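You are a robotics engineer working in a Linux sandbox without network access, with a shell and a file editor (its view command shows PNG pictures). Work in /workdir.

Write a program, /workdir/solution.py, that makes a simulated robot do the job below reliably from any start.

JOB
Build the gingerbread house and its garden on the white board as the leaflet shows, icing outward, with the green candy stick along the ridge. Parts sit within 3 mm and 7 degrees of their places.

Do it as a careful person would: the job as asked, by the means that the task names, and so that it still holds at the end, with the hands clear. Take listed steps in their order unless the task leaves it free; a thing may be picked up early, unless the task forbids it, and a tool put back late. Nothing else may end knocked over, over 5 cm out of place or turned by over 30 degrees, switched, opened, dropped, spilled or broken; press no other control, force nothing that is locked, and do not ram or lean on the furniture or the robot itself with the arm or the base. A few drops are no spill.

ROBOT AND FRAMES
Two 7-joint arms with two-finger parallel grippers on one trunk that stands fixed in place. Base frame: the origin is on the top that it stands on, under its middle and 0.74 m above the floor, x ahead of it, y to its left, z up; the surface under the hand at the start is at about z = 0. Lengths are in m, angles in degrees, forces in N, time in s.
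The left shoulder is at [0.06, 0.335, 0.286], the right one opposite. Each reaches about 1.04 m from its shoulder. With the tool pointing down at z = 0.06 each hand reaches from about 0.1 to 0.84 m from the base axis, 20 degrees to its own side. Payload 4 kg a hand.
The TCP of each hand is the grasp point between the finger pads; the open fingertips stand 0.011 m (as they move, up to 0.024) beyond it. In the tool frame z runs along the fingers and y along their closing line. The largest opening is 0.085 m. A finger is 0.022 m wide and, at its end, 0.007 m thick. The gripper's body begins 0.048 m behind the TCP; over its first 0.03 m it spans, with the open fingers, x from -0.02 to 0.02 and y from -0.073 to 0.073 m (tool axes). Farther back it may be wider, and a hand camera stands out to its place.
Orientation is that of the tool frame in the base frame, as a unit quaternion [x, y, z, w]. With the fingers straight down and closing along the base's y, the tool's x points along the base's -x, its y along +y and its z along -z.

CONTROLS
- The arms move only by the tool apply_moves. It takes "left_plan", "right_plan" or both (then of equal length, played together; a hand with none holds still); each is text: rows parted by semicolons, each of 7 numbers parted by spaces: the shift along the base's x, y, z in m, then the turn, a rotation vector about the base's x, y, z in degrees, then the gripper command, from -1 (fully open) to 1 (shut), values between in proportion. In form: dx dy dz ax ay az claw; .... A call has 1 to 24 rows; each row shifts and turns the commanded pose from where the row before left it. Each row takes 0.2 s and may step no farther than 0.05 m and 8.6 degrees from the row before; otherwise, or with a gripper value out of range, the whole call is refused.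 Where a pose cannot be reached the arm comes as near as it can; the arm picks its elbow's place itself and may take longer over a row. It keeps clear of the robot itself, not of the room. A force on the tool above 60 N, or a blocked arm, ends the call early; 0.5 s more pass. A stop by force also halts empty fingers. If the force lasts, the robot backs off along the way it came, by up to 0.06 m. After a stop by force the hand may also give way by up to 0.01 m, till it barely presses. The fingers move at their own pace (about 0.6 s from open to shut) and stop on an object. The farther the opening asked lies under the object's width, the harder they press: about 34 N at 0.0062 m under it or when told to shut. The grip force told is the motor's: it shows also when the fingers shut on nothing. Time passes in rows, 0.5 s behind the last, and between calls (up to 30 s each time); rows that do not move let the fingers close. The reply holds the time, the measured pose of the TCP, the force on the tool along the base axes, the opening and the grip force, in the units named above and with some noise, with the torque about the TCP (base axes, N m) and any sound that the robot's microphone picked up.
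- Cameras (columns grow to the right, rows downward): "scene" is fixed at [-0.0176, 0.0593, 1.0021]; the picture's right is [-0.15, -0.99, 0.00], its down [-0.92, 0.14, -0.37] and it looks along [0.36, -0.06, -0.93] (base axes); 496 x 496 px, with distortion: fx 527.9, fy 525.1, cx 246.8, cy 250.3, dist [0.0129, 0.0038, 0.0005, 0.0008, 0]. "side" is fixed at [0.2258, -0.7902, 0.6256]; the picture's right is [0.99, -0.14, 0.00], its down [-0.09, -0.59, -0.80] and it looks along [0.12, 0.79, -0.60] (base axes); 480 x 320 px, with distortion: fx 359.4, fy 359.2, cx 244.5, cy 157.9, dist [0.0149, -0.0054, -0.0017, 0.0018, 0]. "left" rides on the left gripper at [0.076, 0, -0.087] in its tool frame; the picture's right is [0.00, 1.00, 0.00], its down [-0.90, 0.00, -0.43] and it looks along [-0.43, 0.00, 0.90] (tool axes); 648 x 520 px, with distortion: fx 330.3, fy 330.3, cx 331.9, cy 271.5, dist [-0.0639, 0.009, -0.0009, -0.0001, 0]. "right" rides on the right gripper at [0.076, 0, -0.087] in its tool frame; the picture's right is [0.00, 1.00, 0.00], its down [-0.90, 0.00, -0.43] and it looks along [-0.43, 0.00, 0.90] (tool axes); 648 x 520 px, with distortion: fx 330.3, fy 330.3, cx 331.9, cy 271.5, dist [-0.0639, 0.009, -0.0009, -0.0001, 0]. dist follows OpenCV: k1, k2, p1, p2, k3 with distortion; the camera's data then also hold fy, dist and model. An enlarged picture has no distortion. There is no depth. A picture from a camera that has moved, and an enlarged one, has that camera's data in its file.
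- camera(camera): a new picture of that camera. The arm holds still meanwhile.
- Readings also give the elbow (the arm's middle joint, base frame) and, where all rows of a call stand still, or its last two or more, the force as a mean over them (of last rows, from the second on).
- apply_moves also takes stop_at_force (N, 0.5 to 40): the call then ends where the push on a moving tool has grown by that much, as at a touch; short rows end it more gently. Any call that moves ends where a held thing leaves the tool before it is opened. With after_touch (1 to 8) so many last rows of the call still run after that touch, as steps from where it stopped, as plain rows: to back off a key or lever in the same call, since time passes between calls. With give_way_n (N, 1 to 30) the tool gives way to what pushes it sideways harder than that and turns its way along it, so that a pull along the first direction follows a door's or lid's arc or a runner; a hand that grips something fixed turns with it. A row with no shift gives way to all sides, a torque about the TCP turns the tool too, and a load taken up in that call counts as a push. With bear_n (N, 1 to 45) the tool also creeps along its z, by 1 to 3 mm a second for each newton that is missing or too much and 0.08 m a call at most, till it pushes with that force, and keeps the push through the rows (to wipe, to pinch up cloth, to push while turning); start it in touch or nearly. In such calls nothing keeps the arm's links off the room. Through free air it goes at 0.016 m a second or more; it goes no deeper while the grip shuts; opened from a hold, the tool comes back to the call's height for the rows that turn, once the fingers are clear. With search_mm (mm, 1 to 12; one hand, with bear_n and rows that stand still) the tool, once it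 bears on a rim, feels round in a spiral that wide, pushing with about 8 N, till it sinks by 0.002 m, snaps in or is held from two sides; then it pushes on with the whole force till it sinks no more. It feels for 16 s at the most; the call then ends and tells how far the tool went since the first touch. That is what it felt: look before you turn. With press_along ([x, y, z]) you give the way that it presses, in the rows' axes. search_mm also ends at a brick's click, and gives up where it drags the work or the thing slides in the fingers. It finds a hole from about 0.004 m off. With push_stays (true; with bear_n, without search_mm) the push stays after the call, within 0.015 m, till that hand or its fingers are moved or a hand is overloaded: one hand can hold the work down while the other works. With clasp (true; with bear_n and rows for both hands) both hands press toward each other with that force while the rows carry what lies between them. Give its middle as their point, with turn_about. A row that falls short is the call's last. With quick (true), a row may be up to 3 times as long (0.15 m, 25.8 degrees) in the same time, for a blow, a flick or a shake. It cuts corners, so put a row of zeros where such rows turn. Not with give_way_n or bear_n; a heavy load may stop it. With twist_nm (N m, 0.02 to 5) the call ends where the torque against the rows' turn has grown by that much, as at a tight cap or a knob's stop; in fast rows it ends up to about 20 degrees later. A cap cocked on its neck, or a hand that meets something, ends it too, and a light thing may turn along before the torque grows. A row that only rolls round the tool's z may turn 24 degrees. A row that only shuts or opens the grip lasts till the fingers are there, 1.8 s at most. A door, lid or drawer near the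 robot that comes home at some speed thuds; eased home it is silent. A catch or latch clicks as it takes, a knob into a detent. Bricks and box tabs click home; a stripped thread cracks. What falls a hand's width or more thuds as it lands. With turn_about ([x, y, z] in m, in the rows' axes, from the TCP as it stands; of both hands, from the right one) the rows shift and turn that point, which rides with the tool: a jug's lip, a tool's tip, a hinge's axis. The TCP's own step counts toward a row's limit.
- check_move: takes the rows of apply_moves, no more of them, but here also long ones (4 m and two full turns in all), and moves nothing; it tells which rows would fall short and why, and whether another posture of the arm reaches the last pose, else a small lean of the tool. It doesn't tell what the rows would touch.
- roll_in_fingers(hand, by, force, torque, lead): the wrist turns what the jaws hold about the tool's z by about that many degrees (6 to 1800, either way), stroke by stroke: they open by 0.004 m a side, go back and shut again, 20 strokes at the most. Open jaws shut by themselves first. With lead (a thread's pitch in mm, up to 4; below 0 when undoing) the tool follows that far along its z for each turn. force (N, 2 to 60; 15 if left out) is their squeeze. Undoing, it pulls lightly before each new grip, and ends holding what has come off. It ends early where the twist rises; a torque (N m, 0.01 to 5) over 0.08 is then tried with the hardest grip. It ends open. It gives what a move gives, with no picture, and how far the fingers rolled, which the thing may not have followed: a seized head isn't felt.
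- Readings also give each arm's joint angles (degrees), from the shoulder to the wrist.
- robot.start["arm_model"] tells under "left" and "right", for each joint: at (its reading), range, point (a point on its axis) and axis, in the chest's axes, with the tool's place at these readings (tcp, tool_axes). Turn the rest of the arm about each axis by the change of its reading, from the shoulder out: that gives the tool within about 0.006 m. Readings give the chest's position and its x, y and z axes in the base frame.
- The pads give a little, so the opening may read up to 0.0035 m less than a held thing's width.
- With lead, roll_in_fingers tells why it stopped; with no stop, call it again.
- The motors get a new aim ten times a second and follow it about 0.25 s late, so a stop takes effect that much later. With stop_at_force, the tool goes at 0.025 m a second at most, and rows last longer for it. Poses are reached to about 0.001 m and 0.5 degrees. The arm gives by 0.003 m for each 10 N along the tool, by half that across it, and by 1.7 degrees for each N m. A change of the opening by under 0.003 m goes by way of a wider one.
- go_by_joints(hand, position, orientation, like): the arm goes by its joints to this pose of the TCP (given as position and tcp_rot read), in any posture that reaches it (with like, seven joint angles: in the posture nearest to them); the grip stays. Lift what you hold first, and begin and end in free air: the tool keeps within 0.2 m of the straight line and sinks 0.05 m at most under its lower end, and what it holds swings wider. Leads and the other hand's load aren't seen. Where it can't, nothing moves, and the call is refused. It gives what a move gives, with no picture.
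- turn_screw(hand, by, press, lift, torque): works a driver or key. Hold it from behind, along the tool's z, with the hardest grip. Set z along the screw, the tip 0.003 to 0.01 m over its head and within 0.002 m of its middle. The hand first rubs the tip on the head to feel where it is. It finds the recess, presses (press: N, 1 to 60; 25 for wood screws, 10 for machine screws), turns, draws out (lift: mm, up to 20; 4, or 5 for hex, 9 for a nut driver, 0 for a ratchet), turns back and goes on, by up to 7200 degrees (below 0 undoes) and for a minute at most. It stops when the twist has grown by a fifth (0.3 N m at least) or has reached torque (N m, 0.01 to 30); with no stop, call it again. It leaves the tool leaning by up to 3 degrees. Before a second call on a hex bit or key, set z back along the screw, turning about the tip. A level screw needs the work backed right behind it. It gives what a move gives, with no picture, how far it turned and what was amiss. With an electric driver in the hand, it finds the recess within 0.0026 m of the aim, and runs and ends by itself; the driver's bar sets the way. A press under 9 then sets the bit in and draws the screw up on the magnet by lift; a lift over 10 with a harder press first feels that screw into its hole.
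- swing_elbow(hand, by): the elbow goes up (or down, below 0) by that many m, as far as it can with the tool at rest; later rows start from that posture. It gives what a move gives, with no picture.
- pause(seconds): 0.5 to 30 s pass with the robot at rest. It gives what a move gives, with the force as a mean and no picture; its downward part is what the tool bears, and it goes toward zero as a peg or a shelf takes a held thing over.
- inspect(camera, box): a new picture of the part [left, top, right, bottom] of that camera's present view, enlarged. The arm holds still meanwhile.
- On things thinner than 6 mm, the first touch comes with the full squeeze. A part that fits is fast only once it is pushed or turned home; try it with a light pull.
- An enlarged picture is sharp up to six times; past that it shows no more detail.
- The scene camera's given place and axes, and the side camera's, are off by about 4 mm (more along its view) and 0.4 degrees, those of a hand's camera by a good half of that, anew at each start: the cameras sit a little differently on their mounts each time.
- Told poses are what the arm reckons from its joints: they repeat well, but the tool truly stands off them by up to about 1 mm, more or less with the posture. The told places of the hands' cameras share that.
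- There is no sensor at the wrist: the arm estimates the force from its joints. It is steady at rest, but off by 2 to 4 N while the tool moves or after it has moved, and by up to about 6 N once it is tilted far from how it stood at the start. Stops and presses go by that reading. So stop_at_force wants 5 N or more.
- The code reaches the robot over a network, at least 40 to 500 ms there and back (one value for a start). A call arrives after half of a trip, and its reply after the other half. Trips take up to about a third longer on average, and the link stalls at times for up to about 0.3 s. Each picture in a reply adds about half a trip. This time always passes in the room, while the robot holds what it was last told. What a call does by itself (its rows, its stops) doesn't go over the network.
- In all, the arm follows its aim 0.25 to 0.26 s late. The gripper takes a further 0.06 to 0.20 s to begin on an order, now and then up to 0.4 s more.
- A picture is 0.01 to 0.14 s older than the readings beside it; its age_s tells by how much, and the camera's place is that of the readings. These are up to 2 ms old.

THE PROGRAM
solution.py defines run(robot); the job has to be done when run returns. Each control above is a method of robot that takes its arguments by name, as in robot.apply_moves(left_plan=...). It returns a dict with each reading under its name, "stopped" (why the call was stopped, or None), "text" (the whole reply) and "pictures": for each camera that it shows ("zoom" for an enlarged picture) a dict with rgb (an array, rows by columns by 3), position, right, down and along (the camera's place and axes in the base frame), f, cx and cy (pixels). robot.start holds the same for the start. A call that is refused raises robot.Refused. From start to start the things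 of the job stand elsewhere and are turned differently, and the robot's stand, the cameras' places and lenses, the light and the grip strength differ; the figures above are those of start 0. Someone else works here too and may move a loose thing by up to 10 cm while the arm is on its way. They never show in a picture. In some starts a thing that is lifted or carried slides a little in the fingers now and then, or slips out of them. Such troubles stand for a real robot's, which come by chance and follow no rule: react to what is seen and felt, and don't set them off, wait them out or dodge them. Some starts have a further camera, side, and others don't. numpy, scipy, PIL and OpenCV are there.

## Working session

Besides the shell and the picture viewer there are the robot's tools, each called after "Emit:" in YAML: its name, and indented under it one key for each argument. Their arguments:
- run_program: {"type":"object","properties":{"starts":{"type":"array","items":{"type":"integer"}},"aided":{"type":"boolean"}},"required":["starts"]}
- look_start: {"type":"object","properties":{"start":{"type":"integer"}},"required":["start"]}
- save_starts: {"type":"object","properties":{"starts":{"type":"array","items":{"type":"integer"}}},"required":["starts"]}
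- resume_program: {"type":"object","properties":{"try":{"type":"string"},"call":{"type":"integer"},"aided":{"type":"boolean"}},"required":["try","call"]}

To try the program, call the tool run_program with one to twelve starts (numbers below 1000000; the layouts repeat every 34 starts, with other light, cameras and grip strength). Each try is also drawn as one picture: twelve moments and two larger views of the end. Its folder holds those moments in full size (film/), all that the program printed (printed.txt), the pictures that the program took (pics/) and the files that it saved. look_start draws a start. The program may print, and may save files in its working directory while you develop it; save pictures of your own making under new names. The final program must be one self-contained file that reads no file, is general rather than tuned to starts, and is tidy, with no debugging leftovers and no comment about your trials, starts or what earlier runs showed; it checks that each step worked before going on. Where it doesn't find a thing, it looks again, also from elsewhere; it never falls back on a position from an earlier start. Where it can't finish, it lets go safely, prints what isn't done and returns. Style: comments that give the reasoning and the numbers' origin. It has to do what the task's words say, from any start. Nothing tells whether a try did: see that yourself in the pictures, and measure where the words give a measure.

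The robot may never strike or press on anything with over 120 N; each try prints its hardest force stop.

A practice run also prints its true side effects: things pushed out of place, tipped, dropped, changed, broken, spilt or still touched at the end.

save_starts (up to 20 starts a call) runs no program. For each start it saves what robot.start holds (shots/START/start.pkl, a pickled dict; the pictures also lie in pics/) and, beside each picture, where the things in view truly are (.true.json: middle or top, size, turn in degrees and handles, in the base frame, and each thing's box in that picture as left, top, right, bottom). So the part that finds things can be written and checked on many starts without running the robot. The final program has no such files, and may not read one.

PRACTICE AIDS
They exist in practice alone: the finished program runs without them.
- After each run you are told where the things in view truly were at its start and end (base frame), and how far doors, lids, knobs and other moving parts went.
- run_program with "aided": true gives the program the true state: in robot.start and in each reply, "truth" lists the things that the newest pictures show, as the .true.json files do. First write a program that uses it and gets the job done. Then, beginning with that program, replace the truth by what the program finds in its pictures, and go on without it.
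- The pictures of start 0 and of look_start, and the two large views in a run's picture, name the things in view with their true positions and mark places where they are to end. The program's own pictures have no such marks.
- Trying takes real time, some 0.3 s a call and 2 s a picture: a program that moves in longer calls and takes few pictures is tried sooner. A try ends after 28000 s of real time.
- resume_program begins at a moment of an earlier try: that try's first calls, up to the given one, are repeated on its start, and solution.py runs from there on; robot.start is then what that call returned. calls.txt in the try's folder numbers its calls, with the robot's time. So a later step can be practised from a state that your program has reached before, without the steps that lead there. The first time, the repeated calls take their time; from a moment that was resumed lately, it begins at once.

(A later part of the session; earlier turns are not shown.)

```bash
cd /workdir; cat src/d_vision.py; cat hooks.py; cat dev.py
```

```text
# ---------------------------------------------------------------- pictures, and fitting shapes to them

class View:
    """A picture without distortion, and the pose of the camera that took it."""

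    def __init__(self, picture, source):
        """source is a fixed camera's name, or an arm; then tool and width tell how its gripper stood."""
        self.source, self.arm = source, None if isinstance(source, str) else source
        self.tool = self.width = None
        self.f, self.centre = picture["f"], vec(picture["cx"], picture["cy"])
        rgb = np.ascontiguousarray(picture["rgb"])
        if picture.get("dist") is not None:
            ideal = np.array([(self.f, 0, picture["cx"]), (0, self.f, picture["cy"]), (0, 0, 1)])
            real = ideal.copy()
            real[1, 1] = picture.get("fy", self.f)
            rgb = cv2.undistort(rgb, real, np.array(picture["dist"], float), None, ideal)
        self.rgb = rgb.astype(np.float32)
        self.size = vec(*rgb.shape[1::-1])
        axes = np.array([picture["right"], picture["down"], picture["along"]]).T
        self.T = pose(Rotation.from_matrix(axes).as_matrix(), 1000 * np.array(picture["position"]))

    def pixels(self, seen):
        """Pixels of points that are given in the camera's frame."""
        return self.centre + self.f * seen[..., :2] / np.maximum(seen[..., 2:], 1e-3)

    def project(self, points):
        return self.pixels(apply(inv(self.T), points))

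    def inside(self, pixels, margin=0):
        return ((pixels >= margin) & (pixels <= self.size - 1 - margin)).all(-1)

    def rays(self, pixels):
        pixels = np.asarray(pixels, float)
        return np.concatenate([(pixels - self.centre) / self.f, np.ones_like(pixels[..., :1])], -1) @ self.T[:3, :3].T

    def on_level(self, pixels, z):
        rays = self.rays(pixels)
        return self.T[:3, 3] + rays * (z - self.T[2, 3]) / np.minimum(rays[..., 2:], -1e-3)

    def colours(self, pixels):
        maps = np.asarray(pixels, np.float32)
        return cv2.remap(self.rgb, maps[..., 0], maps[..., 1], cv2.INTER_LINEAR, borderMode=cv2.BORDER_REPLICATE)


def clipped(loop, near=15.0):
    """The part of a loop that lies before the camera."""
    if loop[:, 2].min() >= near:
        return loop
    kept = []
    for a, b in zip(loop, np.roll(loop, -1, 0)):
        if a[2] >= near:
            kept.append(a)
        if (a[2] >= near) != (b[2] >= near):
            kept.append(a + (b - a) * (near - a[2]) / (b[2] - a[2]))
    return np.array(kept).reshape(-1, 3)


def render(view, bodies):
    """For each pixel: one over the depth, the number of the body (-1: the table) and its material.

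    bodies are pairs of a shape and its pose in the camera's frame.
    """
    width, height = view.size.astype(int)
    nearness = np.zeros((height, width), np.float32)
    which, material = np.full((height, width), -1, np.int16), np.zeros((height, width), np.int8)
    us = ((np.arange(width) - view.centre[0]) / view.f).astype(np.float32)
    vs = ((np.arange(height) - view.centre[1]) / view.f).astype(np.float32)
    for number, (shape, T) in enumerate(bodies):
        normals = shape.normals @ T[:3, :3].T
        offsets = shape.offsets + normals @ T[:3, 3]
        for i in np.flatnonzero(offsets < -1e-3):
            loops = [np.clip(view.pixels(c), -2e4, 2e4) for c in (clipped(apply(T, p)) for p in shape.faces[i][0])
                     if len(c)]
            if not loops:
                continue
            x0, y0 = np.maximum(np.floor(loops[0].min(0)), 0).astype(int)
            x1, y1 = np.minimum(np.ceil(loops[0].max(0)) + 1, view.size).astype(int)
            if x1 <= x0 or y1 <= y0:
                continue
            mask = np.zeros((y1 - y0, x1 - x0), np.uint8)
            cv2.fillPoly(mask, [np.round((p - (x0, y0)) * 16).astype(np.int32) for p in loops], 1, shift=4)
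            a, b, c = normals[i] / offsets[i]
            depths = np.maximum(apply(T, shape.faces[i][0][0])[:, 2], 15)
            near = np.clip(a * us[x0:x1] + b * vs[y0:y1, None] + c, 1 / depths.max(), 1 / depths.min())
            area = np.s_[y0:y1, x0:x1]
            front = (mask > 0) & (near > nearness[area])
            nearness[area][front], which[area][front], material[area][front] = near[front], number, shape.materials[i]
    return nearness, which, material


# Differences of log colour don't depend on exposure or colour cast. Brightness counts least, since
# shadows change it as much as materials do.
FEATURES = vec((1, -1, 0), (0, 0.6, -0.6), (0.12, 0.17, 0.06))
SIGNATURES = np.log(np.array([(3 * colours)[:3] for colours in COLOURS.values()]) + 8.0) @ FEATURES.T


class Edges:
    """Points on the visible edges of some bodies, and the colour steps found near each in a picture."""

    def __init__(self, view, bodies, tracked, reach):
        self.view = view
        nearness, which, material = render(view, bodies)
        parts = [(np.full(len(p[0]), k), *p) for k in tracked for p in [self.outline(view, *bodies[k])]]
        body, points, ways, marks = (np.concatenate(column) for column in zip(*parts))
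        poses = np.array([T for _, T in bodies])[body]
        seen = np.einsum("nij,nj->ni", poses[:, :3, :3], points) + poses[:, :3, 3]
        pixels = view.pixels(seen)
        along = unit(view.pixels(seen + 0.1 * np.einsum("nij,nj->ni", poses[:, :3, :3], ways)) - pixels)
        normals = np.c_[-along[:, 1], along[:, 0]]
        keep = view.inside(pixels, 5) & (seen[:, 2] > 20)
        body, points, marks, seen, pixels, normals = (a[keep] for a in (body, points, marks, seen, pixels, normals))

        # What the drawing shows on the two sides tells whether an edge is visible, and how it should look.
        sides = [tuple(np.round(pixels + s * normals).astype(int).T[::-1]) for s in (-2.5, 2.5)]
        slack = 3 + 8 * seen[:, 2] / view.f
        hidden = [(nearness[s] > 1 / np.maximum(seen[:, 2] - np.where(which[s] == body, 3 * slack, slack), 1))
                  for s in sides]
        own = [which[s] == body for s in sides]
        ground = view.on_level(pixels, 0)
        beyond = (np.abs(ground - (300, 0, 0)) > (430, 700, 1)).any(1)  # past the table's edges, any colour may show
        before, after = (np.where(beyond & (which[s] < 0), MATERIALS.index("room"), material[s]) for s in sides)
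        keep = ~hidden[0] & ~hidden[1] & np.where(marks, own[0] & own[1], own[0] | own[1])
        self.body, self.points, self.normals = body[keep], points[keep], normals[keep]
        self.pixels, self.scale = pixels[keep], seen[keep, 2] / view.f
        # An opening is darker than what surrounds it, in the same hue.
        contrast = (SIGNATURES[after][:, None] - SIGNATURES[before][:, :, None]).reshape(-1, 9, 3)
        self.contrast = np.where(marks[:, None, None], (0, 0, 0.25), contrast)[keep]
        self.distinct = (np.linalg.norm(self.contrast, axis=2).max(1) > 0.05) & (marks | (before != after))[keep]
        self.search(reach)

    @staticmethod
    def outline(view, shape, T):
        """Points every 5 pixels on creases, silhouettes and marks, with the edges' directions."""
        eye = inv(T)[:3, 3]
        facing = (shape.normals @ eye > shape.offsets)[shape.edge_faces]
        edges = shape.edges[(facing[:, 0] != facing[:, 1]) | (facing[:, 0] & shape.sharp)]
        count = len(edges)
        edges = np.concatenate([edges] + [np.stack([m, np.roll(m, -1, 0)], 1) for m in shape.marks])
        ends = np.clip(view.pixels(apply(T, edges)), -2000, 2600)
        lengths = np.linalg.norm(ends[:, 1] - ends[:, 0], axis=1)
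        counts = np.where(lengths > 1.5, np.ceil(lengths / 5), 0).astype(int)
        edge = np.repeat(np.arange(len(edges)), counts)
        part = (np.arange(len(edge)) - np.repeat(np.cumsum(counts) - counts, counts) + 0.5) / counts[edge]
        ways = edges[edge, 1] - edges[edge, 0]
        return edges[edge, 0] + part[:, None] * ways, unit(ways), edge >= count

    def search(self, reach):
        """The peaks of the expected colour step along each normal: their offsets (pixels) and merits."""
        self.offsets = self.merits = np.zeros((len(self.pixels), 1))
        if not len(self.pixels):
            return
        span = int(np.clip(reach / np.median(self.scale), 3, 70)) + 4
        steps = np.arange(-span, span + 1.0)
        line = self.pixels[:, None] + steps[:, None] * self.normals[:, None]
        along = np.c_[self.normals[:, 1], -self.normals[:, 0]][:, None]
        profile = sum(self.view.colours(line + s * along) for s in (-1.2, 0, 1.2)) / 3
        slope = gaussian_filter1d(profile, 1.0, 1, order=1) / (gaussian_filter1d(profile, 3.0, 1) + 8) @ FEATURES.T
        answer = np.where(self.distinct[:, None], (slope @ unit(self.contrast).transpose(0, 2, 1)).max(2),
                          np.abs(slope[..., 2]))
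        a, b, c = answer[:, :-2], answer[:, 1:-1], answer[:, 2:]
        peak = (b > a) & (b >= c) & (b > 0.006)
        self.offsets = steps[1:-1] + np.where(peak, 0.5 * (c - a) / np.maximum(2 * b - a - c, 1e-9), 0)
        self.merits = np.where(peak, b ** 2 / (b ** 2 + 0.02 ** 2) * np.sqrt(np.abs(b) / b.max(1, keepdims=True)
                                                                             .clip(1e-6)), 0)

    def shifts(self, bodies):
        """How far (pixels) each point lies along its normal when the bodies have these poses."""
        poses = np.array([T for _, T in bodies])[self.body]
        seen = np.einsum("nij,nj->ni", poses[:, :3, :3], self.points) + poses[:, :3, 3]
        return ((self.view.pixels(seen) - self.pixels) * self.normals).sum(1)

    def match(self, shifts, width):
        """The likeliest peak for each point: its distance (mm) and its weight (0 to 1)."""
        misses = (self.offsets - shifts[:, None]) * self.scale[:, None]
        weights = self.merits * np.exp(-0.5 * (misses / np.hypot(width, 0.8 * self.scale)[:, None]) ** 2)
        best = np.arange(len(shifts)), weights.argmax(1)
        return misses[best], weights[best]

    def votes(self, shifts, width):
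        """Much the same weights, summed up for many sets of shifts (mm) at once."""
        places = np.arange(-60, 61) * width / 2
        misses = self.offsets * self.scale[:, None]
        table = np.zeros((len(misses), len(places)))
        point, peak = np.nonzero(self.merits)
        np.maximum.at(table, point, self.merits[point, peak, None]
                      * np.exp(-0.5 * ((misses[point, peak, None] - places) / width) ** 2))
        table *= (self.scale * np.where(self.distinct, 1, 0.3))[:, None]
        return table[np.arange(len(table)), np.clip(np.round(2 * shifts / width).astype(int) + 60, 0, 120)].sum(1)


class Fit:
    """Finds the numbers x for which drawn edges lie on the edges in the pictures.

    scene(x, k) gives the bodies in the frame of view k's camera; the first `tracked` of them are fitted,
    the others only hide things or lie behind them. sigma is how far each number is expected to be from 0.
    Each of the widths (mm) is one round, from coarse to fine. A round wider than 5 mm begins with a random
    search, so that it isn't caught by a wrong edge on the way.
    """

    def __init__(self, views, scene, tracked, sigma, widths):
        sigma = np.array(sigma, float)
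        self.x = np.zeros(len(sigma))
        for width in widths:
            self.edges = [Edges(v, scene(self.x, k), range(tracked), 2.5 * width) for k, v in enumerate(views)]

            def shifts(x):
                return [e.shifts(scene(x, k)) for k, e in enumerate(self.edges)]

            def in_mm(values):
                return np.concatenate([v * e.scale for v, e in zip(values, self.edges)])

            here = in_mm(shifts(self.x))
            J = np.array([(in_mm(shifts(self.x + 0.05 * d)) - here) / 0.05 for d in np.eye(len(sigma))]).T
            if width > 5:
                self.x, width = self.x + self.scatter(J, sigma), 2
            # Neighbouring points err together: 10 mm of edge count as one measurement of 0.25 mm.
            trust = np.concatenate([np.where(e.distinct, 1, 0.5) * 5 * e.scale / 10 / (0.25 ** 2 + (0.3 * e.scale) ** 2)
                                    for e in self.edges])
            for narrow in np.linspace(1, 0.5, 6):
                matches = [e.match(s, width * narrow) for e, s in zip(self.edges, shifts(self.x))]
                misses, weights = (np.concatenate(column) for column in zip(*matches))
                W = J.T * (weights * trust)
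                self.information = W @ J + np.diag(sigma ** -2.0)
                self.x = self.x + np.linalg.solve(self.information, W @ misses - self.x / sigma ** 2)
        self.matches = [e.match(s, 0.5) for e, s in zip(self.edges, shifts(self.x))]

    def scatter(self, J, sigma):
        """The step with the most votes; each round of tries is drawn round the best ones of the round before."""
        random, best = np.random.default_rng(0), np.zeros((1, len(sigma)))
        ends = np.cumsum([len(e.scale) for e in self.edges])[:-1]
        for spread, width in ((1.2, 2.0), (0.4, 1.5), (0.15, 1.0), (0.07, 1.0)):
            noise = random.normal(size=(1500, len(sigma))) * random.random((1500, 1)) ** 0.3
            tries = np.vstack([best, best[random.integers(len(best), size=1500)] + spread * sigma * noise])
            votes = sum(e.votes(s, width) for e, s in zip(self.edges, np.split(tries @ J.T, ends, 1)))
            best = tries[np.argsort(-votes * np.exp(-0.01 * ((tries / sigma) ** 2).sum(1)))[:25]]
        return best[0]

    def support(self, body=None):
        """The share of a body's distinct edges that the pictures confirm, and their length (mm)."""
        found = length = 0.0
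        for edges, (_, weights) in zip(self.edges, self.matches):
            lengths = 5 * edges.scale * edges.distinct * (body is None or edges.body == body)
            found, length = found + lengths @ (weights > 0.12), length + lengths.sum()
        return found / max(length, 1e-6), length


# ---- development hooks
RESUME, LIMIT, MAXFAIL, AFTER = None, 1500, 7, None
import pickle as _pk, os as _os, time as _time, sys as _sys, types as _types
np.set_printoptions(precision=2, suppress=True, linewidth=200)
_os.makedirs("fits", exist_ok=True); _os.makedirs("state", exist_ok=True)
_fit, _call, _install, _print, _N, _clock = Hands.fit, Hands.call, Job.install, print, [0, 0, 0], [0.0]
class _Abort(BaseException): pass
def print(*a):
    with open("out.txt", "a") as f: _print("%4d %5.0f f%d" % (_N[1], _clock[0], _N[0]), *[str(x).replace("np.float64", "") for x in a], file=f)
    if str(a[0]).startswith(("!!", "not done", "the house", "stopped")): _print("%d" % _N[1], *a)
    if str(a[0]).startswith("!!"):
        _N[2] += 1
        if _N[2] > MAXFAIL: raise _Abort
_m = _types.ModuleType("sol"); _sys.modules["sol"] = _m
for _c in (Room, Arm, Thing, Shape, View, Chain, Seat):
    _c.__module__ = "sol"; setattr(_m, _c.__name__, _c)
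_named = {**{("shape", k): v for k, v in SHAPES.items()}, **{("seat", s.name): s for g in STEPS for s in g}}
_ids = {id(v): k for k, v in _named.items()}
def _dump(obj, path):
    p = _pk.Pickler(open(path, "wb")); p.persistent_id = lambda o: _ids.get(id(o)); p.dump(obj)
def _load(path):
    p = _pk.Unpickler(open(path, "rb")); p.persistent_load = _named.get; return p.load()
View.__getstate__ = lambda v: {**v.__dict__, "rgb": v.rgb.astype(np.uint8)}
View.__setstate__ = lambda v, d: v.__dict__.update(d, rgb=d["rgb"].astype(np.float32))
def _overlay(fit, k, scale=1.5):
    e = fit.edges[k]; im = cv2.resize(e.view.rgb[:, :, ::-1].astype(np.uint8), None, fx=scale, fy=scale, interpolation=cv2.INTER_CUBIC)
    for p, ww, d in zip(e.pixels, fit.matches[k][1], e.distinct):
        c = ((0, 255, 0) if ww > 0.12 else (0, 0, 255)) if d else ((255, 255, 0) if ww > 0.12 else (255, 0, 255))
        cv2.circle(im, tuple(np.round(((p + .5) * scale - .5) * 16).astype(int)), int(8 * scale), c, -1, cv2.LINE_AA, 4)
    return cv2.copyMakeBorder(im, 0, max(780 - im.shape[0], 0), 0, 0, 0)[:780]
def _fit2(self, views, loose, widths, *a, **k):
    keep = views[0].arm is not None or views[0].f > 700
    if keep:
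        _N[0] += 1
        _dump((self.room, views, loose, widths, a, k), "fits/%03d.pkl" % _N[0])
    fit = _fit(self, views, loose, widths, *a, **k)
    if keep:
        cv2.imwrite("fits/%03d.jpg" % _N[0], np.hstack([_overlay(fit, j) for j in range(len(views))]))
    return fit
def _call2(self, control, **a):
    robot = self.robot
    class Spy:
        def __getattr__(_, name):
            def f(**k):
                _N[1] += 1
                r = getattr(robot, name)(**k); _clock[0] = r.get("clock", _clock[0])
                with open("log.txt", "a") as o: o.write("%d %s %s\n -> %s\n" % (_N[1], name, str(k)[:300], r.get("text")))
                if name == "go_by_joints" or "sound" in r.get("text", ""): print("   *", name, [l for l in r["text"].splitlines() if "sound" in l], r.get("stopped"))
                return r
            return f
    if _clock[0] > LIMIT: raise _Abort
    self.robot = Spy()
    try: return _call(self, control, **a)
    finally: self.robot = robot
def _save(self):
    _dump((self.room, self.scene, self.scene_error, _N[:2]), "state/%03d.pkl" % _N[1])
def _install2(self, *a):
    _save(self); return _install(self, *a)
_look_over = Survey.look_over
def _look_over2(self):
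    _save(self); return _look_over(self)
Hands.fit, Hands.call, Job.install, Survey.look_over = _fit2, _call2, _install2, _look_over2
_run = run
def run(robot):
    t0 = _time.time()
    if RESUME:
        def init(self, robot):
            self.robot = robot; self.room, self.scene, self.scene_error, _N[:2] = _load(RESUME)
        Job.__init__, Job.survey = init, AFTER or (lambda self: None)
    try:
        _run(robot)
    except _Abort:
        _print("ABORT")
    except Exception:
        import traceback
        print(traceback.format_exc()); _print("CRASH", traceback.format_exc()[-300:])
    print("real", round(_time.time() - t0), "cpu", round(_time.process_time()))
import glob,pickle,time,json,sys
for _f in sorted(glob.glob('/workdir/src/*.py')): exec(compile(open(_f).read(),_f,'exec'))
np.set_printoptions(precision=2,suppress=True,linewidth=200)
def overlay(fit,k=0,scale=2,flip=False):
    e=fit.edges[k]; im=cv2.resize(e.view.rgb[:,:,::-1].astype(np.uint8),None,fx=scale,fy=scale,interpolation=cv2.INTER_CUBIC)
    m,w=fit.matches[k]
    for p,ww,d in zip(e.pixels,w,e.distinct):
        c=((0,255,0) if ww>0.12 else (0,0,255)) if d else ((255,255,0) if ww>0.12 else (255,0,255))
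        cv2.circle(im,tuple(np.round(((p+.5)*scale-.5)*16).astype(int)),int(8*scale),c,-1,cv2.LINE_AA,4)
    return np.ascontiguousarray(im[::-1,::-1]) if flip else im
def tool(st,h): return pose(Rotation.from_quat(st[h+'_tcp_rot']).as_matrix(),1000*np.array(st[h+'_position']))
from mont import mont
def start(s): return pickle.load(open(f'/workdir/shots/{s}/start.pkl','rb'))
def truth_list(s):
    out={}
    for f in glob.glob(f'/workdir/shots/{s}/pics/*.true.json'):
        for t in json.load(open(f))['things']: out[(t['name'],tuple(t['centre']))]=t
    return list(out.values())
def truth(things):
    """poses of board, racks, lollipop"""
    by={}
    for t in things: by.setdefault(t['name'],[]).append(t)
    c=lambda t:1000*np.array(t['centre'])
    R={}
    if 'slotted house board' in by: t=by['slotted house board'][0]; R['board']=flat(*c(t)[:2],t['yaw'],20)
    for n,off in (('gingerbread door gable',(0,23)),('gingerbread window gable',(0,-23))):
        if n in by: t=by[n][0]; R['large rack']=flat(*c(t)[:2],t['yaw'],22)@shift(*off)
    for n,off in (('gingerbread door piece',(30,115)),('pointed tree half',(30,-69)),('tabbed tree half',(30,-23))):
        if n in by: t=by[n][0]; R['small rack']=flat(*c(t)[:2],t['yaw'],22)@shift(*off)
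    if 'lollipop' in by: R['lolli']=by['lollipop'][0]
    return R
def lolli_pose(t):
    c=1000*np.array(t['centre'])
    if t['tilt']<30 or t['tilt']>150: return shift(*c)@turn(x=180)@shift(z=-40)
    a=np.radians(t['yaw']-90); z=vec(np.cos(a)*.988,np.sin(a)*.988,.156)
    return level(pose(np.c_[z,z,z],c-40*z))
def true_room(s):
    S=start(s); R=truth(truth_list(s)); room=Room(S); room.unknown=[]
    for k in ('board','large rack','small rack'): room.things[k]=Thing(k,R[k])
    room.things['leaflet']=Thing('leaflet',pickle.load(open('/workdir/leaflets.pkl','rb'))[s])
    for k,pl in RACK_PLACES.items(): room.parts+=[Thing(n,T,room.things[k],rack_seat(k,n,T)) for n,T in pl]
    if 'lolli' in R: room.parts.append(Thing('lollipop',lolli_pose(R['lolli'])))
    for a in room.arms: a.q=a.parked.copy(); a.T=a.chain.forward(a.q)[0][0]
    return room
def sub(p,*pairs):
    p='/workdir/src/'+p; s=open(p).read()
    for a,b in pairs:
        assert s.count(a)==1,(p,s.count(a),a); s=s.replace(a,b)
    open(p,'w').write(s)
import types as _types
_m=_types.ModuleType('sol'); sys.modules['sol']=_m
for _c in (Room,Arm,Thing,Shape,View,Chain,Seat): setattr(_m,_c.__name__,_c)
def load_fit(run,n):
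    room,views,loose,widths,k=pickle.load(open(glob.glob(f'/workdir/runs/{run:03d}_*/fits/{n:03d}.pkl')[0],'rb'))
    for v in views: v.rgb=v.rgb.astype(np.float32)
    H=Job.__new__(Job); H.room=room
    return H,views,loose,widths,k
def load_room(run,s,n):
    room,views,loose,widths,k=pickle.load(open(f'/workdir/runs/{run:03d}_start{s}/fits/{n:03d}.pkl','rb'))
    for v in views: v.rgb=v.rgb.astype(np.float32)
    for t in list(room.things.values())+room.parts: t.shape=SHAPES[t.kind]
    H=Job.__new__(Job); H.room=room
    return H,views,loose,widths,k
SEATS={s.name:s for g in STEPS for s in g}

_named = {**{("shape", k): v for k, v in SHAPES.items()}, **{("seat", s.name): s for g in STEPS for s in g}}
def _load(path):
    p = pickle.Unpickler(open(path, "rb")); p.persistent_load = _named.get; return p.load()
View.__setstate__ = lambda v, d: v.__dict__.update(d, rgb=d["rgb"].astype(np.float32))
def rundir(run,s=None): return glob.glob(f'/workdir/runs/{run:03d}_start{"*" if s is None else s}')[0]
def lf(run,s,n):
    room,views,loose,widths,*rest=_load(f'{rundir(run,s)}/fits/{n:03d}.pkl')
    if not hasattr(room,'unknown'): room.unknown=[]
    if not hasattr(room,'backdrop'): room.backdrop=Room(start(s%34)).backdrop
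    for t in list(room.things.values())+room.parts: t.shape=SHAPES[t.kind]
    H=Job.__new__(Job); H.room=room
    return H,views,loose,widths,rest
def ls(run,s,n):
    H=Job.__new__(Job); H.room,H.scene,H.scene_error,_=_load(f'{rundir(run,s)}/state/{n:03d}.pkl'); return H
```

```bash
cd /workdir; cp -r src bak/src_8; ls runs | sed 's/_start.*//' | uniq -c | tail -8; ls runs | grep -E '^03[3-6]'; for f in runs/036_start*/out.txt; do echo $f; tail -n 14 $f | cut -c1-200; done | head -90
```

```text
     10 030
      4 031
     12 032
      5 033
      3 034
      2 035
      3 036
      3 999
033_start102
033_start104
033_start110
033_start111
033_start116
034_start104
034_start110
034_start111
035_start104
035_start110
036_start102
036_start104
036_start110
runs/036_start102/out.txt
   8    23 f0 found small rack 1.31 [ 310. -208.] -99
   8    23 f0 found leaflet 1.33 [540. -92.] -85
  12    38 f2 examine board [(1.0), (0.55)]
  15    41 f4 examine large rack [(0.81), (0.45)]
  15    41 f5 calibrated left [ 1.21  1.43  1.03  0.16  0.18 -0.13] [1. 1.]
  22    63 f7 examine board [(1.0), (0.55)]
  25    68 f9 examine small rack [(0.93), (0.41)]
  25    68 f10 calibrated right [ 0.05 -0.3  -0.99  0.12  0.41 -0.1 ] [1. 1.]
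  25    68 f10 scene [-3.1  3.2  6.9  0.2  0.7  0.2] [(1.0), (1.0), (1.0), (0.92)] [ 3.8  0.4 -2.3  0.5 -3.8 -3.4  7.6 -8.8]
  30    80 f11 lollipop [ 319. -382.   13.] 0.3 [-0.89 -0.44  0.13] [ 0.4 -0.4 -0.2  0.3 -1.7  2.7] [  1.   253.44]
  35    93 f12   refit small rack 1.0 556 [ 1.  -2.1 -0.4  0.   0.   0.1]
  35    93 f13   refit small rack 1.0 555 [-0.   0.1  0.1 -0.   0.   0.1]
  35    93 f14   refit door 0.94 101 [ 0.2  0.1 -0.  -0.8  0.  -0. ]
  37    97 f14  at [-0.1  0.5 -0.2 -0.2 -0.3  0.1]
runs/036_start104/out.txt
   8    24 f0 found small rack 1.31 [ 309. -215.] -90
   8    24 f0 found leaflet 1.36 [537.  76.] -96
  12    40 f2 examine board [(1.0), (0.55)]
  15    45 f4 examine large rack [(0.42), (0.88)]
  15    45 f5 calibrated left [ 1.17  3.32 -0.7  -0.13 -0.06  0.24] [1.   0.99]
  22    66 f7 examine board [(1.0), (0.54)]
  25    70 f9 examine small rack [(0.95), (0.37)]
  25    70 f10 calibrated right [ 0.82  1.54 -0.14 -0.14  0.1  -0.2 ] [1. 1.]
  25    70 f10 scene [ 1.7  6.8  2.6  0.5 -0.3  0. ] [(1.0), (1.0), (1.0), (1.0)] [ 5.2 -0.7 -1.7 -0.  -6.9 -3.3 -3.4 -3.1]
  32    84 f11 lollipop [ 340. -323.   13.] 0.3 [0.59 0.79 0.16] [ 0.1 -0.1 -0.3  0.1 -0.3 -0.7] [  1.   245.59]
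  37    98 f12   refit small rack 1.0 453 [ 2.1 -4.7 -2.1  0.   0.   0.2]
  37    98 f13   refit small rack 1.0 460 [-0.   0.1  0.3 -0.   0.  -0.1]
  37    98 f14   refit door 0.96 258 [ 0.3  0.  -0.   0.2  0.   0. ]
  39   104 f14  at [ 0.  -0.2  0.  -0.1 -0.1 -0.1]
runs/036_start110/out.txt
   7    17 f0 found small rack 1.29 [ 394. -311.] -73
   7    17 f0 found leaflet 1.46 [563. -38.] -90
  11    32 f2 examine board [(1.0), (0.56)]
  14    35 f4 examine large rack [(0.53), (0.79)]
  14    35 f5 calibrated left [ 2.05  0.68 -1.64  0.24 -0.2  -0.01] [1.   0.98]
  21    55 f7 examine board [(1.0), (0.55)]
  24    58 f9 examine small rack [(0.92), (0.43)]
  24    58 f10 calibrated right [ 0.08  3.01 -0.28 -0.27 -0.09  0.19] [1. 1.]
  24    58 f10 scene [-5.2  9.   4.5  0.4  0.2 -0.5] [(1.0), (1.0), (1.0), (1.0)] [ 0.4 -0.5  1.4 -2.6  0.5  0.6 -1.4 -1.6]
  29    68 f11 lollipop [  17. -180.   13.] 0.3 [-0.94 -0.33  0.13] [ 0.  -0.1 -0.1  0.6 -1.6  1.4] [  1.   253.25]
  35    82 f12   refit small rack 1.0 575 [ 0.2  2.4 -3.1  0.2 -0.2 -0.1]
  35    82 f13   refit small rack 1.0 579 [ 0.1  0.1  0.1  0.  -0.   0. ]
  35    82 f14   refit door 0.97 111 [ 0.1 -0.  -0.  -1.1  0.  -0. ]
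  37    87 f14  at [-0.1 -0.2 -0.4  0.2 -0.3 -0. ]
```

```bash
cd /workdir; grep -h " grip 32\| grip 56\| grip 3[01]" runs/03[0-2]_start*/out.txt runs/029_start*/out.txt | awk '{print $5,$6,$7,$8}' | sort | uniq -c | sort -k2,2n -k3,3nr -k4,4n | head -120 | column -c 200
```

```text
bash: column: command not found
```

```bash
cd /workdir; for f in runs/03[0-2]_start*/out.txt runs/029_start*/out.txt; do echo -n "$(echo $f | cut -c6-17): "; grep -h " grip 32\| grip 56" $f | awk '{printf "%s/%s/%s/%s  ", $5,$6,$7,$8}'; echo; done | cut -c1-220; ls runs/036_start102 runs/035_start104; ls *.py | tr '\n' ' '
```

```text
030_start102: 32/30.6/31.4/1.6  32/30.4/31.1/3.3  
030_start108: 32/30.6/31.6/1.5  32/30.4/31.6/1.8  32/30.2/31.6/2.2  32/30.0/31.6/1.9  32/29.8/30.8/7.3  
030_start109: 32/30.6/44.4/0.2  32/30.4/31.1/2.0  32/30.2/31.1/2.3  
030_start110: 32/30.6/31.3/3.1  32/30.6/29.2/26.8  
030_start111: 32/30.6/31.7/2.0  32/30.4/31.7/1.6  32/30.2/31.2/1.3  32/30.0/31.2/2.1  32/29.8/31.2/1.7  32/29.6/31.2/2.7  32/30.6/30.1/20.6  
030_start112: 32/30.6/31.3/2.0  32/30.4/31.3/3.1  56/54.6/55.2/1.7  56/54.4/55.2/1.7  56/54.2/54.9/2.4  
030_start113: 32/30.6/31.6/1.7  32/30.4/31.6/1.9  32/30.2/30.8/7.6  
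030_start114: 32/30.6/31.6/1.5  32/30.4/31.6/1.9  32/30.2/31.6/2.3  32/30.6/31.6/1.7  32/30.4/31.6/2.2  32/30.2/31.3/2.5  
030_start115: 32/30.6/31.2/2.6  56/54.6/55.1/2.1  56/54.4/54.0/5.3  
030_start116: 32/30.6/31.5/1.5  32/30.4/31.2/2.4  32/30.6/31.2/3.2  32/30.6/30.7/0.1  32/30.4/30.7/0.1  32/30.2/30.5/1.4  32/30.0/30.7/0.5  32/29.8/30.5/1.9  32/29.6/30.5/2.6  
031_start102: 
031_start110: 
031_start111: 
031_start114: 
032_start104: 32/30.0/29.6/0.6  32/29.2/29.6/0.0  32/28.4/27.9/25.9  32/27.6/28.3/1.2  32/26.8/27.5/1.9  32/30.0/30.4/0.7  32/29.2/30.0/0.5  32/28.4/29.2/1.0  32/27.6/28.3/0.7  32/26.8/27.5/0.8  32/26.0/27.3/4.4  
032_start107: 32/30.0/31.2/3.6  
032_start109: 32/30.0/31.1/2.4  56/54.0/55.1/1.3  56/53.2/54.8/3.0  
032_start110: 32/30.0/29.9/0.2  32/29.2/29.7/1.6  
032_start111: 32/30.0/31.2/3.2  32/30.0/31.2/3.0  
032_start112: 32/30.0/31.3/4.3  56/54.0/53.9/5.5  
032_start113: 32/30.0/31.2/2.8  56/54.0/54.8/1.8  56/54.0/55.2/1.7  
032_start114: 32/30.0/31.3/2.9  
032_start116: 32/30.0/31.2/3.7  56/54.0/51.5/20.9  
032_start122: 32/30.0/31.3/2.9  
032_start126: 32/30.0/31.1/2.4  
032_start128: 32/30.0/31.1/3.6  
029_start100: 32/30.7/6.5/  32/30.7/10.4/  
029_start101: 32/30.8/6.2/  
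029_start102: 32/30.7/4.7/  32/30.7/6.8/  
029_start103: 32/31.2/4.4/  32/30.8/6.4/  32/31.2/4.6/  32/30.8/6.6/  
029_start104: 32/30.9/6.6/  
029_start105: 32/30.4/13.1/  
029_start106: 32/32.8/1.3/  32/28.8/0.2/  32/28.4/2.0/  32/28.1/0.5/  
029_start107: 32/30.7/5.8/  
runs/035_start104:
calls.txt
exp.txt
film
film.png
pics
printed.txt
solution.py

runs/036_start102:
calls.txt
exp.txt
film
film.png
fits
log.txt
out.txt
pics
printed.txt
solution.py
state
dev.py e1.py gw.py hooks.py lg.py m2.py m3.py m4.py meas.py mock.py mont.py raw.py rb.py solution.py strips.py t1.py t10.py t11.py t12.py t13.py t14.py t15.py t16.py t17.py t2.py t20.py t21.py t22.py t3.py t30.py t31.py t4.py t40.py t41.py t42.py t43.py t5.py t50.py t51.py t52.py t53.py t54.py t55.py t56.py t57.py t58.py t59.py t6.py t60.py t61.py t62.py t63.py t64.py t65.py t66.py t67.py t68.py t69.py t7.py t70.py t8.py t9.py 
```

```bash
cd /workdir; for s in 102 104 110; do echo == $s; cut -c1-170 runs/036_start$s/exp.txt | head -42; done; sed -n '/^def AFTER\|^def _exp\|^def exper/,/^$/p' runs/036_start102/solution.py | head -50
```

```text
== 102
F 29.8 0.9 2.30 31.8 0.0 30.3 0.7 1 0
F 29.1 0.9 1.70 29.2 0.8 29.2 0.3 0 0
F 28.4 0.0 1.90 28.9 1.1 28.9 2.2 0 0
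F 28.4 -0.6 1.80 28.9 1.0 28.9 0.4 0 0
F 27.7 -1.3 1.70 28.9 2.8 28.9 2.4 0 0
F 27.7 -0.3 1.70 28.5 3.6 28.5 3.3 0 0
F 27.7 -0.3 2.20 28.1 0.7 28.1 0.0 1 0
F 27.0 -1.4 1.90 27.8 1.8 27.8 1.7 0 0
F 27.0 -1.4 1.90 27.8 0.5 27.8 1.0 0 0
F 27.0 1.5 1.90 27.8 2.8 27.8 2.9 0 0
F 27.0 0.5 1.90 27.8 1.3 27.8 1.4 0 0
F 27.0 -0.8 1.70 27.8 3.4 27.8 3.1 0 0
F 27.0 -0.2 1.70 27.8 1.2 27.8 1.4 0 0
F 27.0 1.4 2.00 27.8 2.3 27.8 3.2 0 0
F 27.0 1.2 1.60 27.8 1.3 27.8 1.2 0 0
F 27.0 1.0 1.70 28.1 0.9 28.1 1.1 0 0
F 27.0 -0.3 1.90 27.8 2.3 27.8 2.4 0 0
F 27.0 -0.0 1.90 28.1 1.3 28.1 1.5 0 0
F 27.0 0.5 1.90 27.8 2.5 27.8 3.0 0 0
F 27.0 -1.3 1.60 28.1 1.1 28.1 1.5 0 0
F 27.0 0.2 2.10 27.8 2.5 27.8 2.1 0 0
F 27.0 -0.7 1.90 28.1 1.2 28.1 2.2 0 0
F 27.0 1.1 1.90 27.8 2.6 27.8 2.1 0 0
F 27.0 -1.3 1.80 28.1 1.5 28.1 1.9 0 0
F 27.0 0.5 1.90 27.8 2.5 27.8 2.9 0 0
F 27.0 1.1 1.80 27.8 1.5 27.8 1.4 0 0
F 27.0 -0.8 1.90 28.1 1.0 28.1 0.8 0 0
F 27.0 1.2 1.90 27.8 1.7 27.8 2.5 0 0
F 27.0 1.1 1.90 27.8 1.3 27.8 1.5 0 0
F 27.0 -1.4 1.90 27.8 2.9 27.8 2.4 0 0
F 27.0 0.6 1.90 27.8 1.3 27.8 1.2 0 0
F 27.0 -1.5 1.90 28.1 1.4 28.1 1.0 0 0
F 27.0 0.0 1.80 27.8 3.3 27.8 2.7 0 0
F 27.0 -0.2 1.90 28.1 1.7 28.1 1.7 0 0
F 27.0 -0.9 1.90 27.8 3.0 27.8 2.7 0 0
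F 27.0 -0.5 1.90 28.1 1.4 28.1 1.2 0 0
F 27.0 0.9 1.80 27.8 2.4 27.8 2.5 0 0
F 27.0 -0.6 1.70 27.8 1.3 28.1 1.4 0 0
F 27.0 -1.1 1.70 27.8 3.1 27.8 3.1 0 0
F 27.0 0.6 1.80 27.8 1.3 27.8 0.9 0 0
F 27.0 -0.2 1.80 28.1 0.9 28.1 0.7 0 0
F 27.0 0.9 1.80 27.8 2.7 27.8 2.4 0 0
== 104
F 29.8 0.9 2.40 30.0 0.3 30.0 0.8 1 0
F 29.1 0.9 2.00 29.6 1.3 29.6 1.7 0 0
F 29.1 0.0 1.90 30.0 1.2 30.0 0.7 0 0
F 29.1 -0.6 1.90 29.6 1.4 29.6 1.6 0 0
F 29.1 -1.3 2.10 29.2 0.2 29.2 0.1 1 0
F 28.4 -0.3 2.10 28.8 1.2 28.8 1.5 0 0
F 28.4 -0.3 2.00 28.8 0.4 28.8 1.0 0 0
F 27.7 -1.4 2.00 28.3 2.0 28.3 1.5 0 0
F 27.7 -1.4 2.40 28.3 3.1 28.3 2.9 0 0
F 27.7 1.5 2.10 28.3 2.5 28.3 2.7 0 0
F 27.7 0.5 1.80 28.8 1.1 28.8 0.7 0 0
F 27.7 -0.8 2.00 28.3 2.6 28.3 2.7 0 0
F 27.7 -0.2 1.90 28.3 2.7 28.3 2.7 0 0
F 27.7 1.4 2.00 28.8 1.4 28.8 1.3 0 0
F 27.7 1.2 1.80 28.3 2.1 28.3 2.4 0 0
F 27.7 1.0 1.80 28.3 2.7 28.3 2.8 0 0
F 27.7 -0.3 2.30 27.9 0.4 27.9 0.6 1 0
F 27.0 -0.0 2.00 27.9 2.1 27.9 1.7 0 0
F 27.0 0.5 1.90 27.5 2.4 27.5 2.7 0 0
F 27.0 -1.3 2.40 27.5 1.0 27.5 1.8 1 0
F 27.0 0.2 2.10 27.9 0.7 27.9 0.9 0 0
F 27.0 -0.7 2.00 27.5 1.9 27.5 2.2 0 0
F 27.0 1.1 2.00 27.9 1.3 27.9 1.4 0 0
F 27.0 -1.3 2.00 27.5 2.1 27.5 1.4 0 0
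F 27.0 0.5 2.00 27.9 1.5 27.9 1.1 0 0
F 27.0 1.1 1.90 27.5 1.7 27.5 2.5 0 0
F 27.0 -0.8 2.00 27.5 1.4 27.5 1.4 0 0
F 27.0 1.2 2.10 27.5 2.0 27.5 2.7 0 0
F 27.0 1.1 2.10 27.9 1.1 27.9 0.8 0 0
F 27.0 -1.4 1.90 27.5 2.0 27.5 2.4 0 0
F 27.0 0.6 1.80 27.9 0.9 27.9 0.9 0 0
F 27.0 -1.5 2.00 27.5 2.3 27.5 1.7 0 0
F 27.0 0.0 1.90 27.9 1.3 27.9 1.7 0 0
F 27.0 -0.2 2.00 27.5 2.0 27.5 2.1 0 0
F 27.0 -0.9 1.80 27.9 0.9 27.9 1.1 0 0
F 27.0 -0.5 2.10 27.5 2.3 27.5 2.7 0 0
F 27.0 0.9 1.80 27.9 1.0 27.5 1.3 0 0
F 27.0 -0.6 2.10 27.5 2.1 27.5 2.1 0 0
F 27.0 -1.1 1.80 27.9 0.9 27.9 0.9 0 0
F 27.0 0.6 2.00 27.5 2.6 27.5 2.1 0 0
F 27.0 -0.2 2.20 27.9 0.7 27.9 0.9 0 0
F 27.0 0.9 1.80 27.5 1.7 27.5 1.9 0 0
== 110
F 29.8 0.9 2.00 29.9 0.2 29.9 0.1 1 0
F 29.1 0.9 1.70 29.7 0.8 29.7 1.8 0 0
F 29.1 0.0 1.70 29.7 0.9 29.9 1.4 0 0
F 29.1 -0.6 1.60 29.7 2.2 29.7 1.7 0 0
F 29.1 -1.3 1.70 29.7 1.3 29.7 1.1 0 0
F 28.4 -0.3 2.10 28.8 0.0 28.8 0.0 1 0
F 27.7 -0.3 1.60 28.3 1.5 28.3 1.7 0 0
F 27.7 -1.4 2.00 28.3 2.7 28.3 2.9 0 0
F 27.7 -1.4 1.60 28.3 1.4 28.3 0.6 0 0
F 27.0 1.5 1.60 28.1 5.0 28.1 5.7 0 0
F 27.0 0.5 2.00 27.6 2.9 27.6 3.0 1 0
F 27.0 -0.8 1.50 28.1 1.0 28.1 1.4 0 0
F 27.0 -0.2 1.70 28.1 2.5 28.1 2.4 0 0
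F 27.0 1.4 2.20 27.6 2.0 27.6 2.5 1 0
F 27.0 1.2 1.80 28.1 0.9 28.1 1.1 0 0
F 27.0 1.0 1.60 27.6 2.5 27.6 2.3 0 0
F 27.0 -0.3 2.00 27.6 2.3 27.6 2.5 1 0
F 27.0 -0.0 1.60 28.1 1.3 28.1 0.6 0 0
F 27.0 0.5 1.70 27.6 1.9 27.6 2.0 0 0
F 27.0 -1.3 1.70 27.6 0.8 28.1 1.2 0 0
F 27.0 0.2 1.70 27.6 2.7 27.6 1.8 0 0
F 27.0 -0.7 1.80 28.1 1.4 28.1 1.7 0 0
F 27.0 1.1 1.80 27.6 2.5 27.6 2.7 0 0
F 27.0 -1.3 1.80 27.6 0.8 28.1 0.6 0 0
F 27.0 0.5 1.60 27.6 2.3 27.6 2.5 0 0
F 27.0 1.1 1.70 27.6 1.1 27.6 1.0 0 0
F 26.3 -0.8 2.00 27.6 1.9 27.6 2.9 1 0
F 26.3 1.2 1.60 27.1 3.2 27.1 2.3 0 0
F 26.3 1.1 1.60 27.1 3.4 27.1 2.8 0 0
F 26.3 -1.4 1.70 27.1 2.8 27.1 2.4 0 0
F 26.3 0.6 1.70 27.1 3.6 27.1 3.4 0 0
F 26.3 -1.5 1.70 27.1 3.2 27.1 2.9 0 0
F 26.3 0.0 1.80 27.1 3.1 27.1 3.2 0 0
F 26.3 -0.2 1.80 27.1 3.4 27.1 3.5 0 0
F 26.3 -0.9 1.60 27.1 3.3 27.1 3.2 0 0
F 26.3 -0.5 1.80 27.1 3.2 27.1 2.6 0 0
F 26.3 0.9 1.60 27.1 3.7 27.1 3.0 0 0
F 26.3 -0.6 1.70 27.1 3.3 27.1 2.4 0 0
F 26.3 -1.1 1.70 27.1 3.7 27.1 3.4 0 0
F 26.3 0.6 1.70 27.1 3.7 27.1 3.6 0 0
F 26.3 -0.2 1.80 27.1 3.3 27.1 3.0 0 0
F 26.3 0.9 1.70 27.6 3.6 27.6 3.8 0 0
```

```bash
cd /workdir; for r in 032_start113 030_start112 030_start113 029_start104; do echo == $r; grep -n "slipped" -B7 runs/$r/out.txt | cut -c1-150 | head -12; done; grep -l "slipped" runs/0[23]*/out.txt; grep -h " grip 26\| grip 5 \| grip 8 \| grip 30.4\| grip 11" runs/032*/out.txt | awk '{printf "%s/%s/%s/%s  ", $5,$6,$7,$8}'
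```

```text
== 032_start113
278- 424   696 f152  verify 1 [-0.2 -0.  -0.   0.  -0.  -0.1]
279- 424   696 f152 plan left cane 2.2 [('leave', 'left', 'left cane')] 30.4 [ 0.   -0.17 -0.98] [11.  3. 54.]
280- 429   711 f153   refit small rack 0.98 1109 [-0.6 -0.6  0.2 -0.  -0.1 -0.1]
281- 429   711 f154   refit small rack 0.98 1109 [ 0.1  0.   0.  -0.   0.1  0. ]
282- 429   711 f155   refit cane 0.95 196 [-0.1  0.   0.   0.2  0.5  2.6]
283- 431   716 f155  at [0.9 0.3 0.2 0.2 0.4 0. ]
284- 432   718 f155  grip 30.4 24.4 30.0 16.4
285: 435   723 f155 !! left cane: it slipped out of the fingers
== 030_start112
274- 399   709 f151  grip 30.4 24.4 30.1 17.9
275- 403   716 f152   refit board 0.99 544 [-0.2 -0.1 -0.2 -0.2 -0.1  0. ]
276- 403   716 f153  held 0.86 208 0.5 2.7 False
277- 406   721 f153   line [ 0.8  0.6  0.5 -0.1  0.1  0.4]
278- 408   738 f153   search stopped in row 2 (right hand): the held thing left the tool; the commanded pose is now the measured one stopped in row 2 
279- 408   738 f153  in -1.8 [-1.4 -1.7  1.8  0.3 -0.5  1.1]
280- 409   738 f154  held 0.56 122 1.0 2.0 True
281: 410   740 f154 !! right cane: it slipped out of the fingers
== 030_start113
176- 281   461 f92  verify 1 [-0.8 -0.7  0.3 -0.3  1.4  0.4]
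177- 281   461 f92  verify 1 [-0.8 -0.7  0.3 -0.3  1.4  0.4]
178- 281   461 f92 plan candy stick 1.1 [('leave', 'right', 'candy stick')] 11 [-0.71  0.   -0.71] [ 3.  0. 81.]
179- 290   484 f93   refit small rack 1.0 1035 [ 0.  -1.  -0.9 -0.1 -0.2 -0.1]
180- 290   484 f94   refit stick 1.0 125 [ 0.  -0.1  0.  -0.   0.2  0. ]
181- 292   489 f94  at [ 0.1  0.5 -0.6  0.1 -0.1 -0.1]
182- 293   490 f94  grip 11 5 10.8 15.0
183: 296   497 f94 !! candy stick: it slipped out of the fingers
== 029_start104
179- 254   520 f91   refit roof 0.29 692 [20.7  0.5 -5.2 -0.1  9.7  0.2]
180- 254   520 f92   refit roof 0.33 700 [-9.2  0.2  6.5 -0.1 -4.1  0.1]
181- 254   520 f93   refit roof 0.34 697 [-0.2  0.   0.  -0.  -0.2  0. ]
182- 258   525 f94   fingers [  0.89 248.25]
183- 258   525 f95   refit roof 0.34 609 [34.6  0.3 -0.6 -0.  16.6  0.2]
184- 258   525 f96   refit roof 0.34 610 [-0.1  0.1  0.3  0.  -0.1  0.1]
185- 258   525 f97   refit roof 0.35 605 [-0.2  0.   0.2 -0.  -0.3  0. ]
186: 260   533 f97 !! left roof: it slipped out of the fingers
runs/023_start104/out.txt
runs/029_start101/out.txt
runs/029_start104/out.txt
runs/029_start105/out.txt
runs/029_start107/out.txt
runs/030_start112/out.txt
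runs/030_start113/out.txt
runs/030_start114/out.txt
runs/032_start104/out.txt
runs/032_start113/out.txt
runs/032_start122/out.txt
11/5/10.8/19.0  30.4/24.4/30.0/18.3  30.4/24.4/30.0/18.8  11/5/10.7/11.3  30.4/24.4/30.0/12.8  8/2/8.1/12.0  30.4/24.4/30.0/12.0  5/0/4.4/17.7  11/5/10.9/13.5  30.4/24.4/30.1/14.1  30.4/24.4/30.1/13.7  26/20/24.3/8.8  11/5/10.9/23.6  30.4/24.4/30.1/20.4  30.4/24.4/30.1/20.1  26/20/23.9/12.4  11/5/10.8/15.8  30.4/24.4/30.0/16.4  11/5/10.8/13.0  30.4/24.4/30.0/13.5  30.4/24.4/30.0/13.4  5/0/4.3/19.9  11/5/10.7/17.6  11/5/10.9/15.4  30.4/24.4/30.0/15.3  30.4/24.4/30.0/16.0  30.4/24.4/30.0/15.7  30.4/24.4/30.0/15.6  8/2/8.1/21.8  8/2/8.1/22.9  30.4/24.4/30.0/15.8  5/0/4.5/23.8  11/5/10.7/25.8  30.4/24.4/30.0/20.1  30.4/24.4/30.0/20.3  26/20/24.4/16.1  5/0/4.1/30.3  
```

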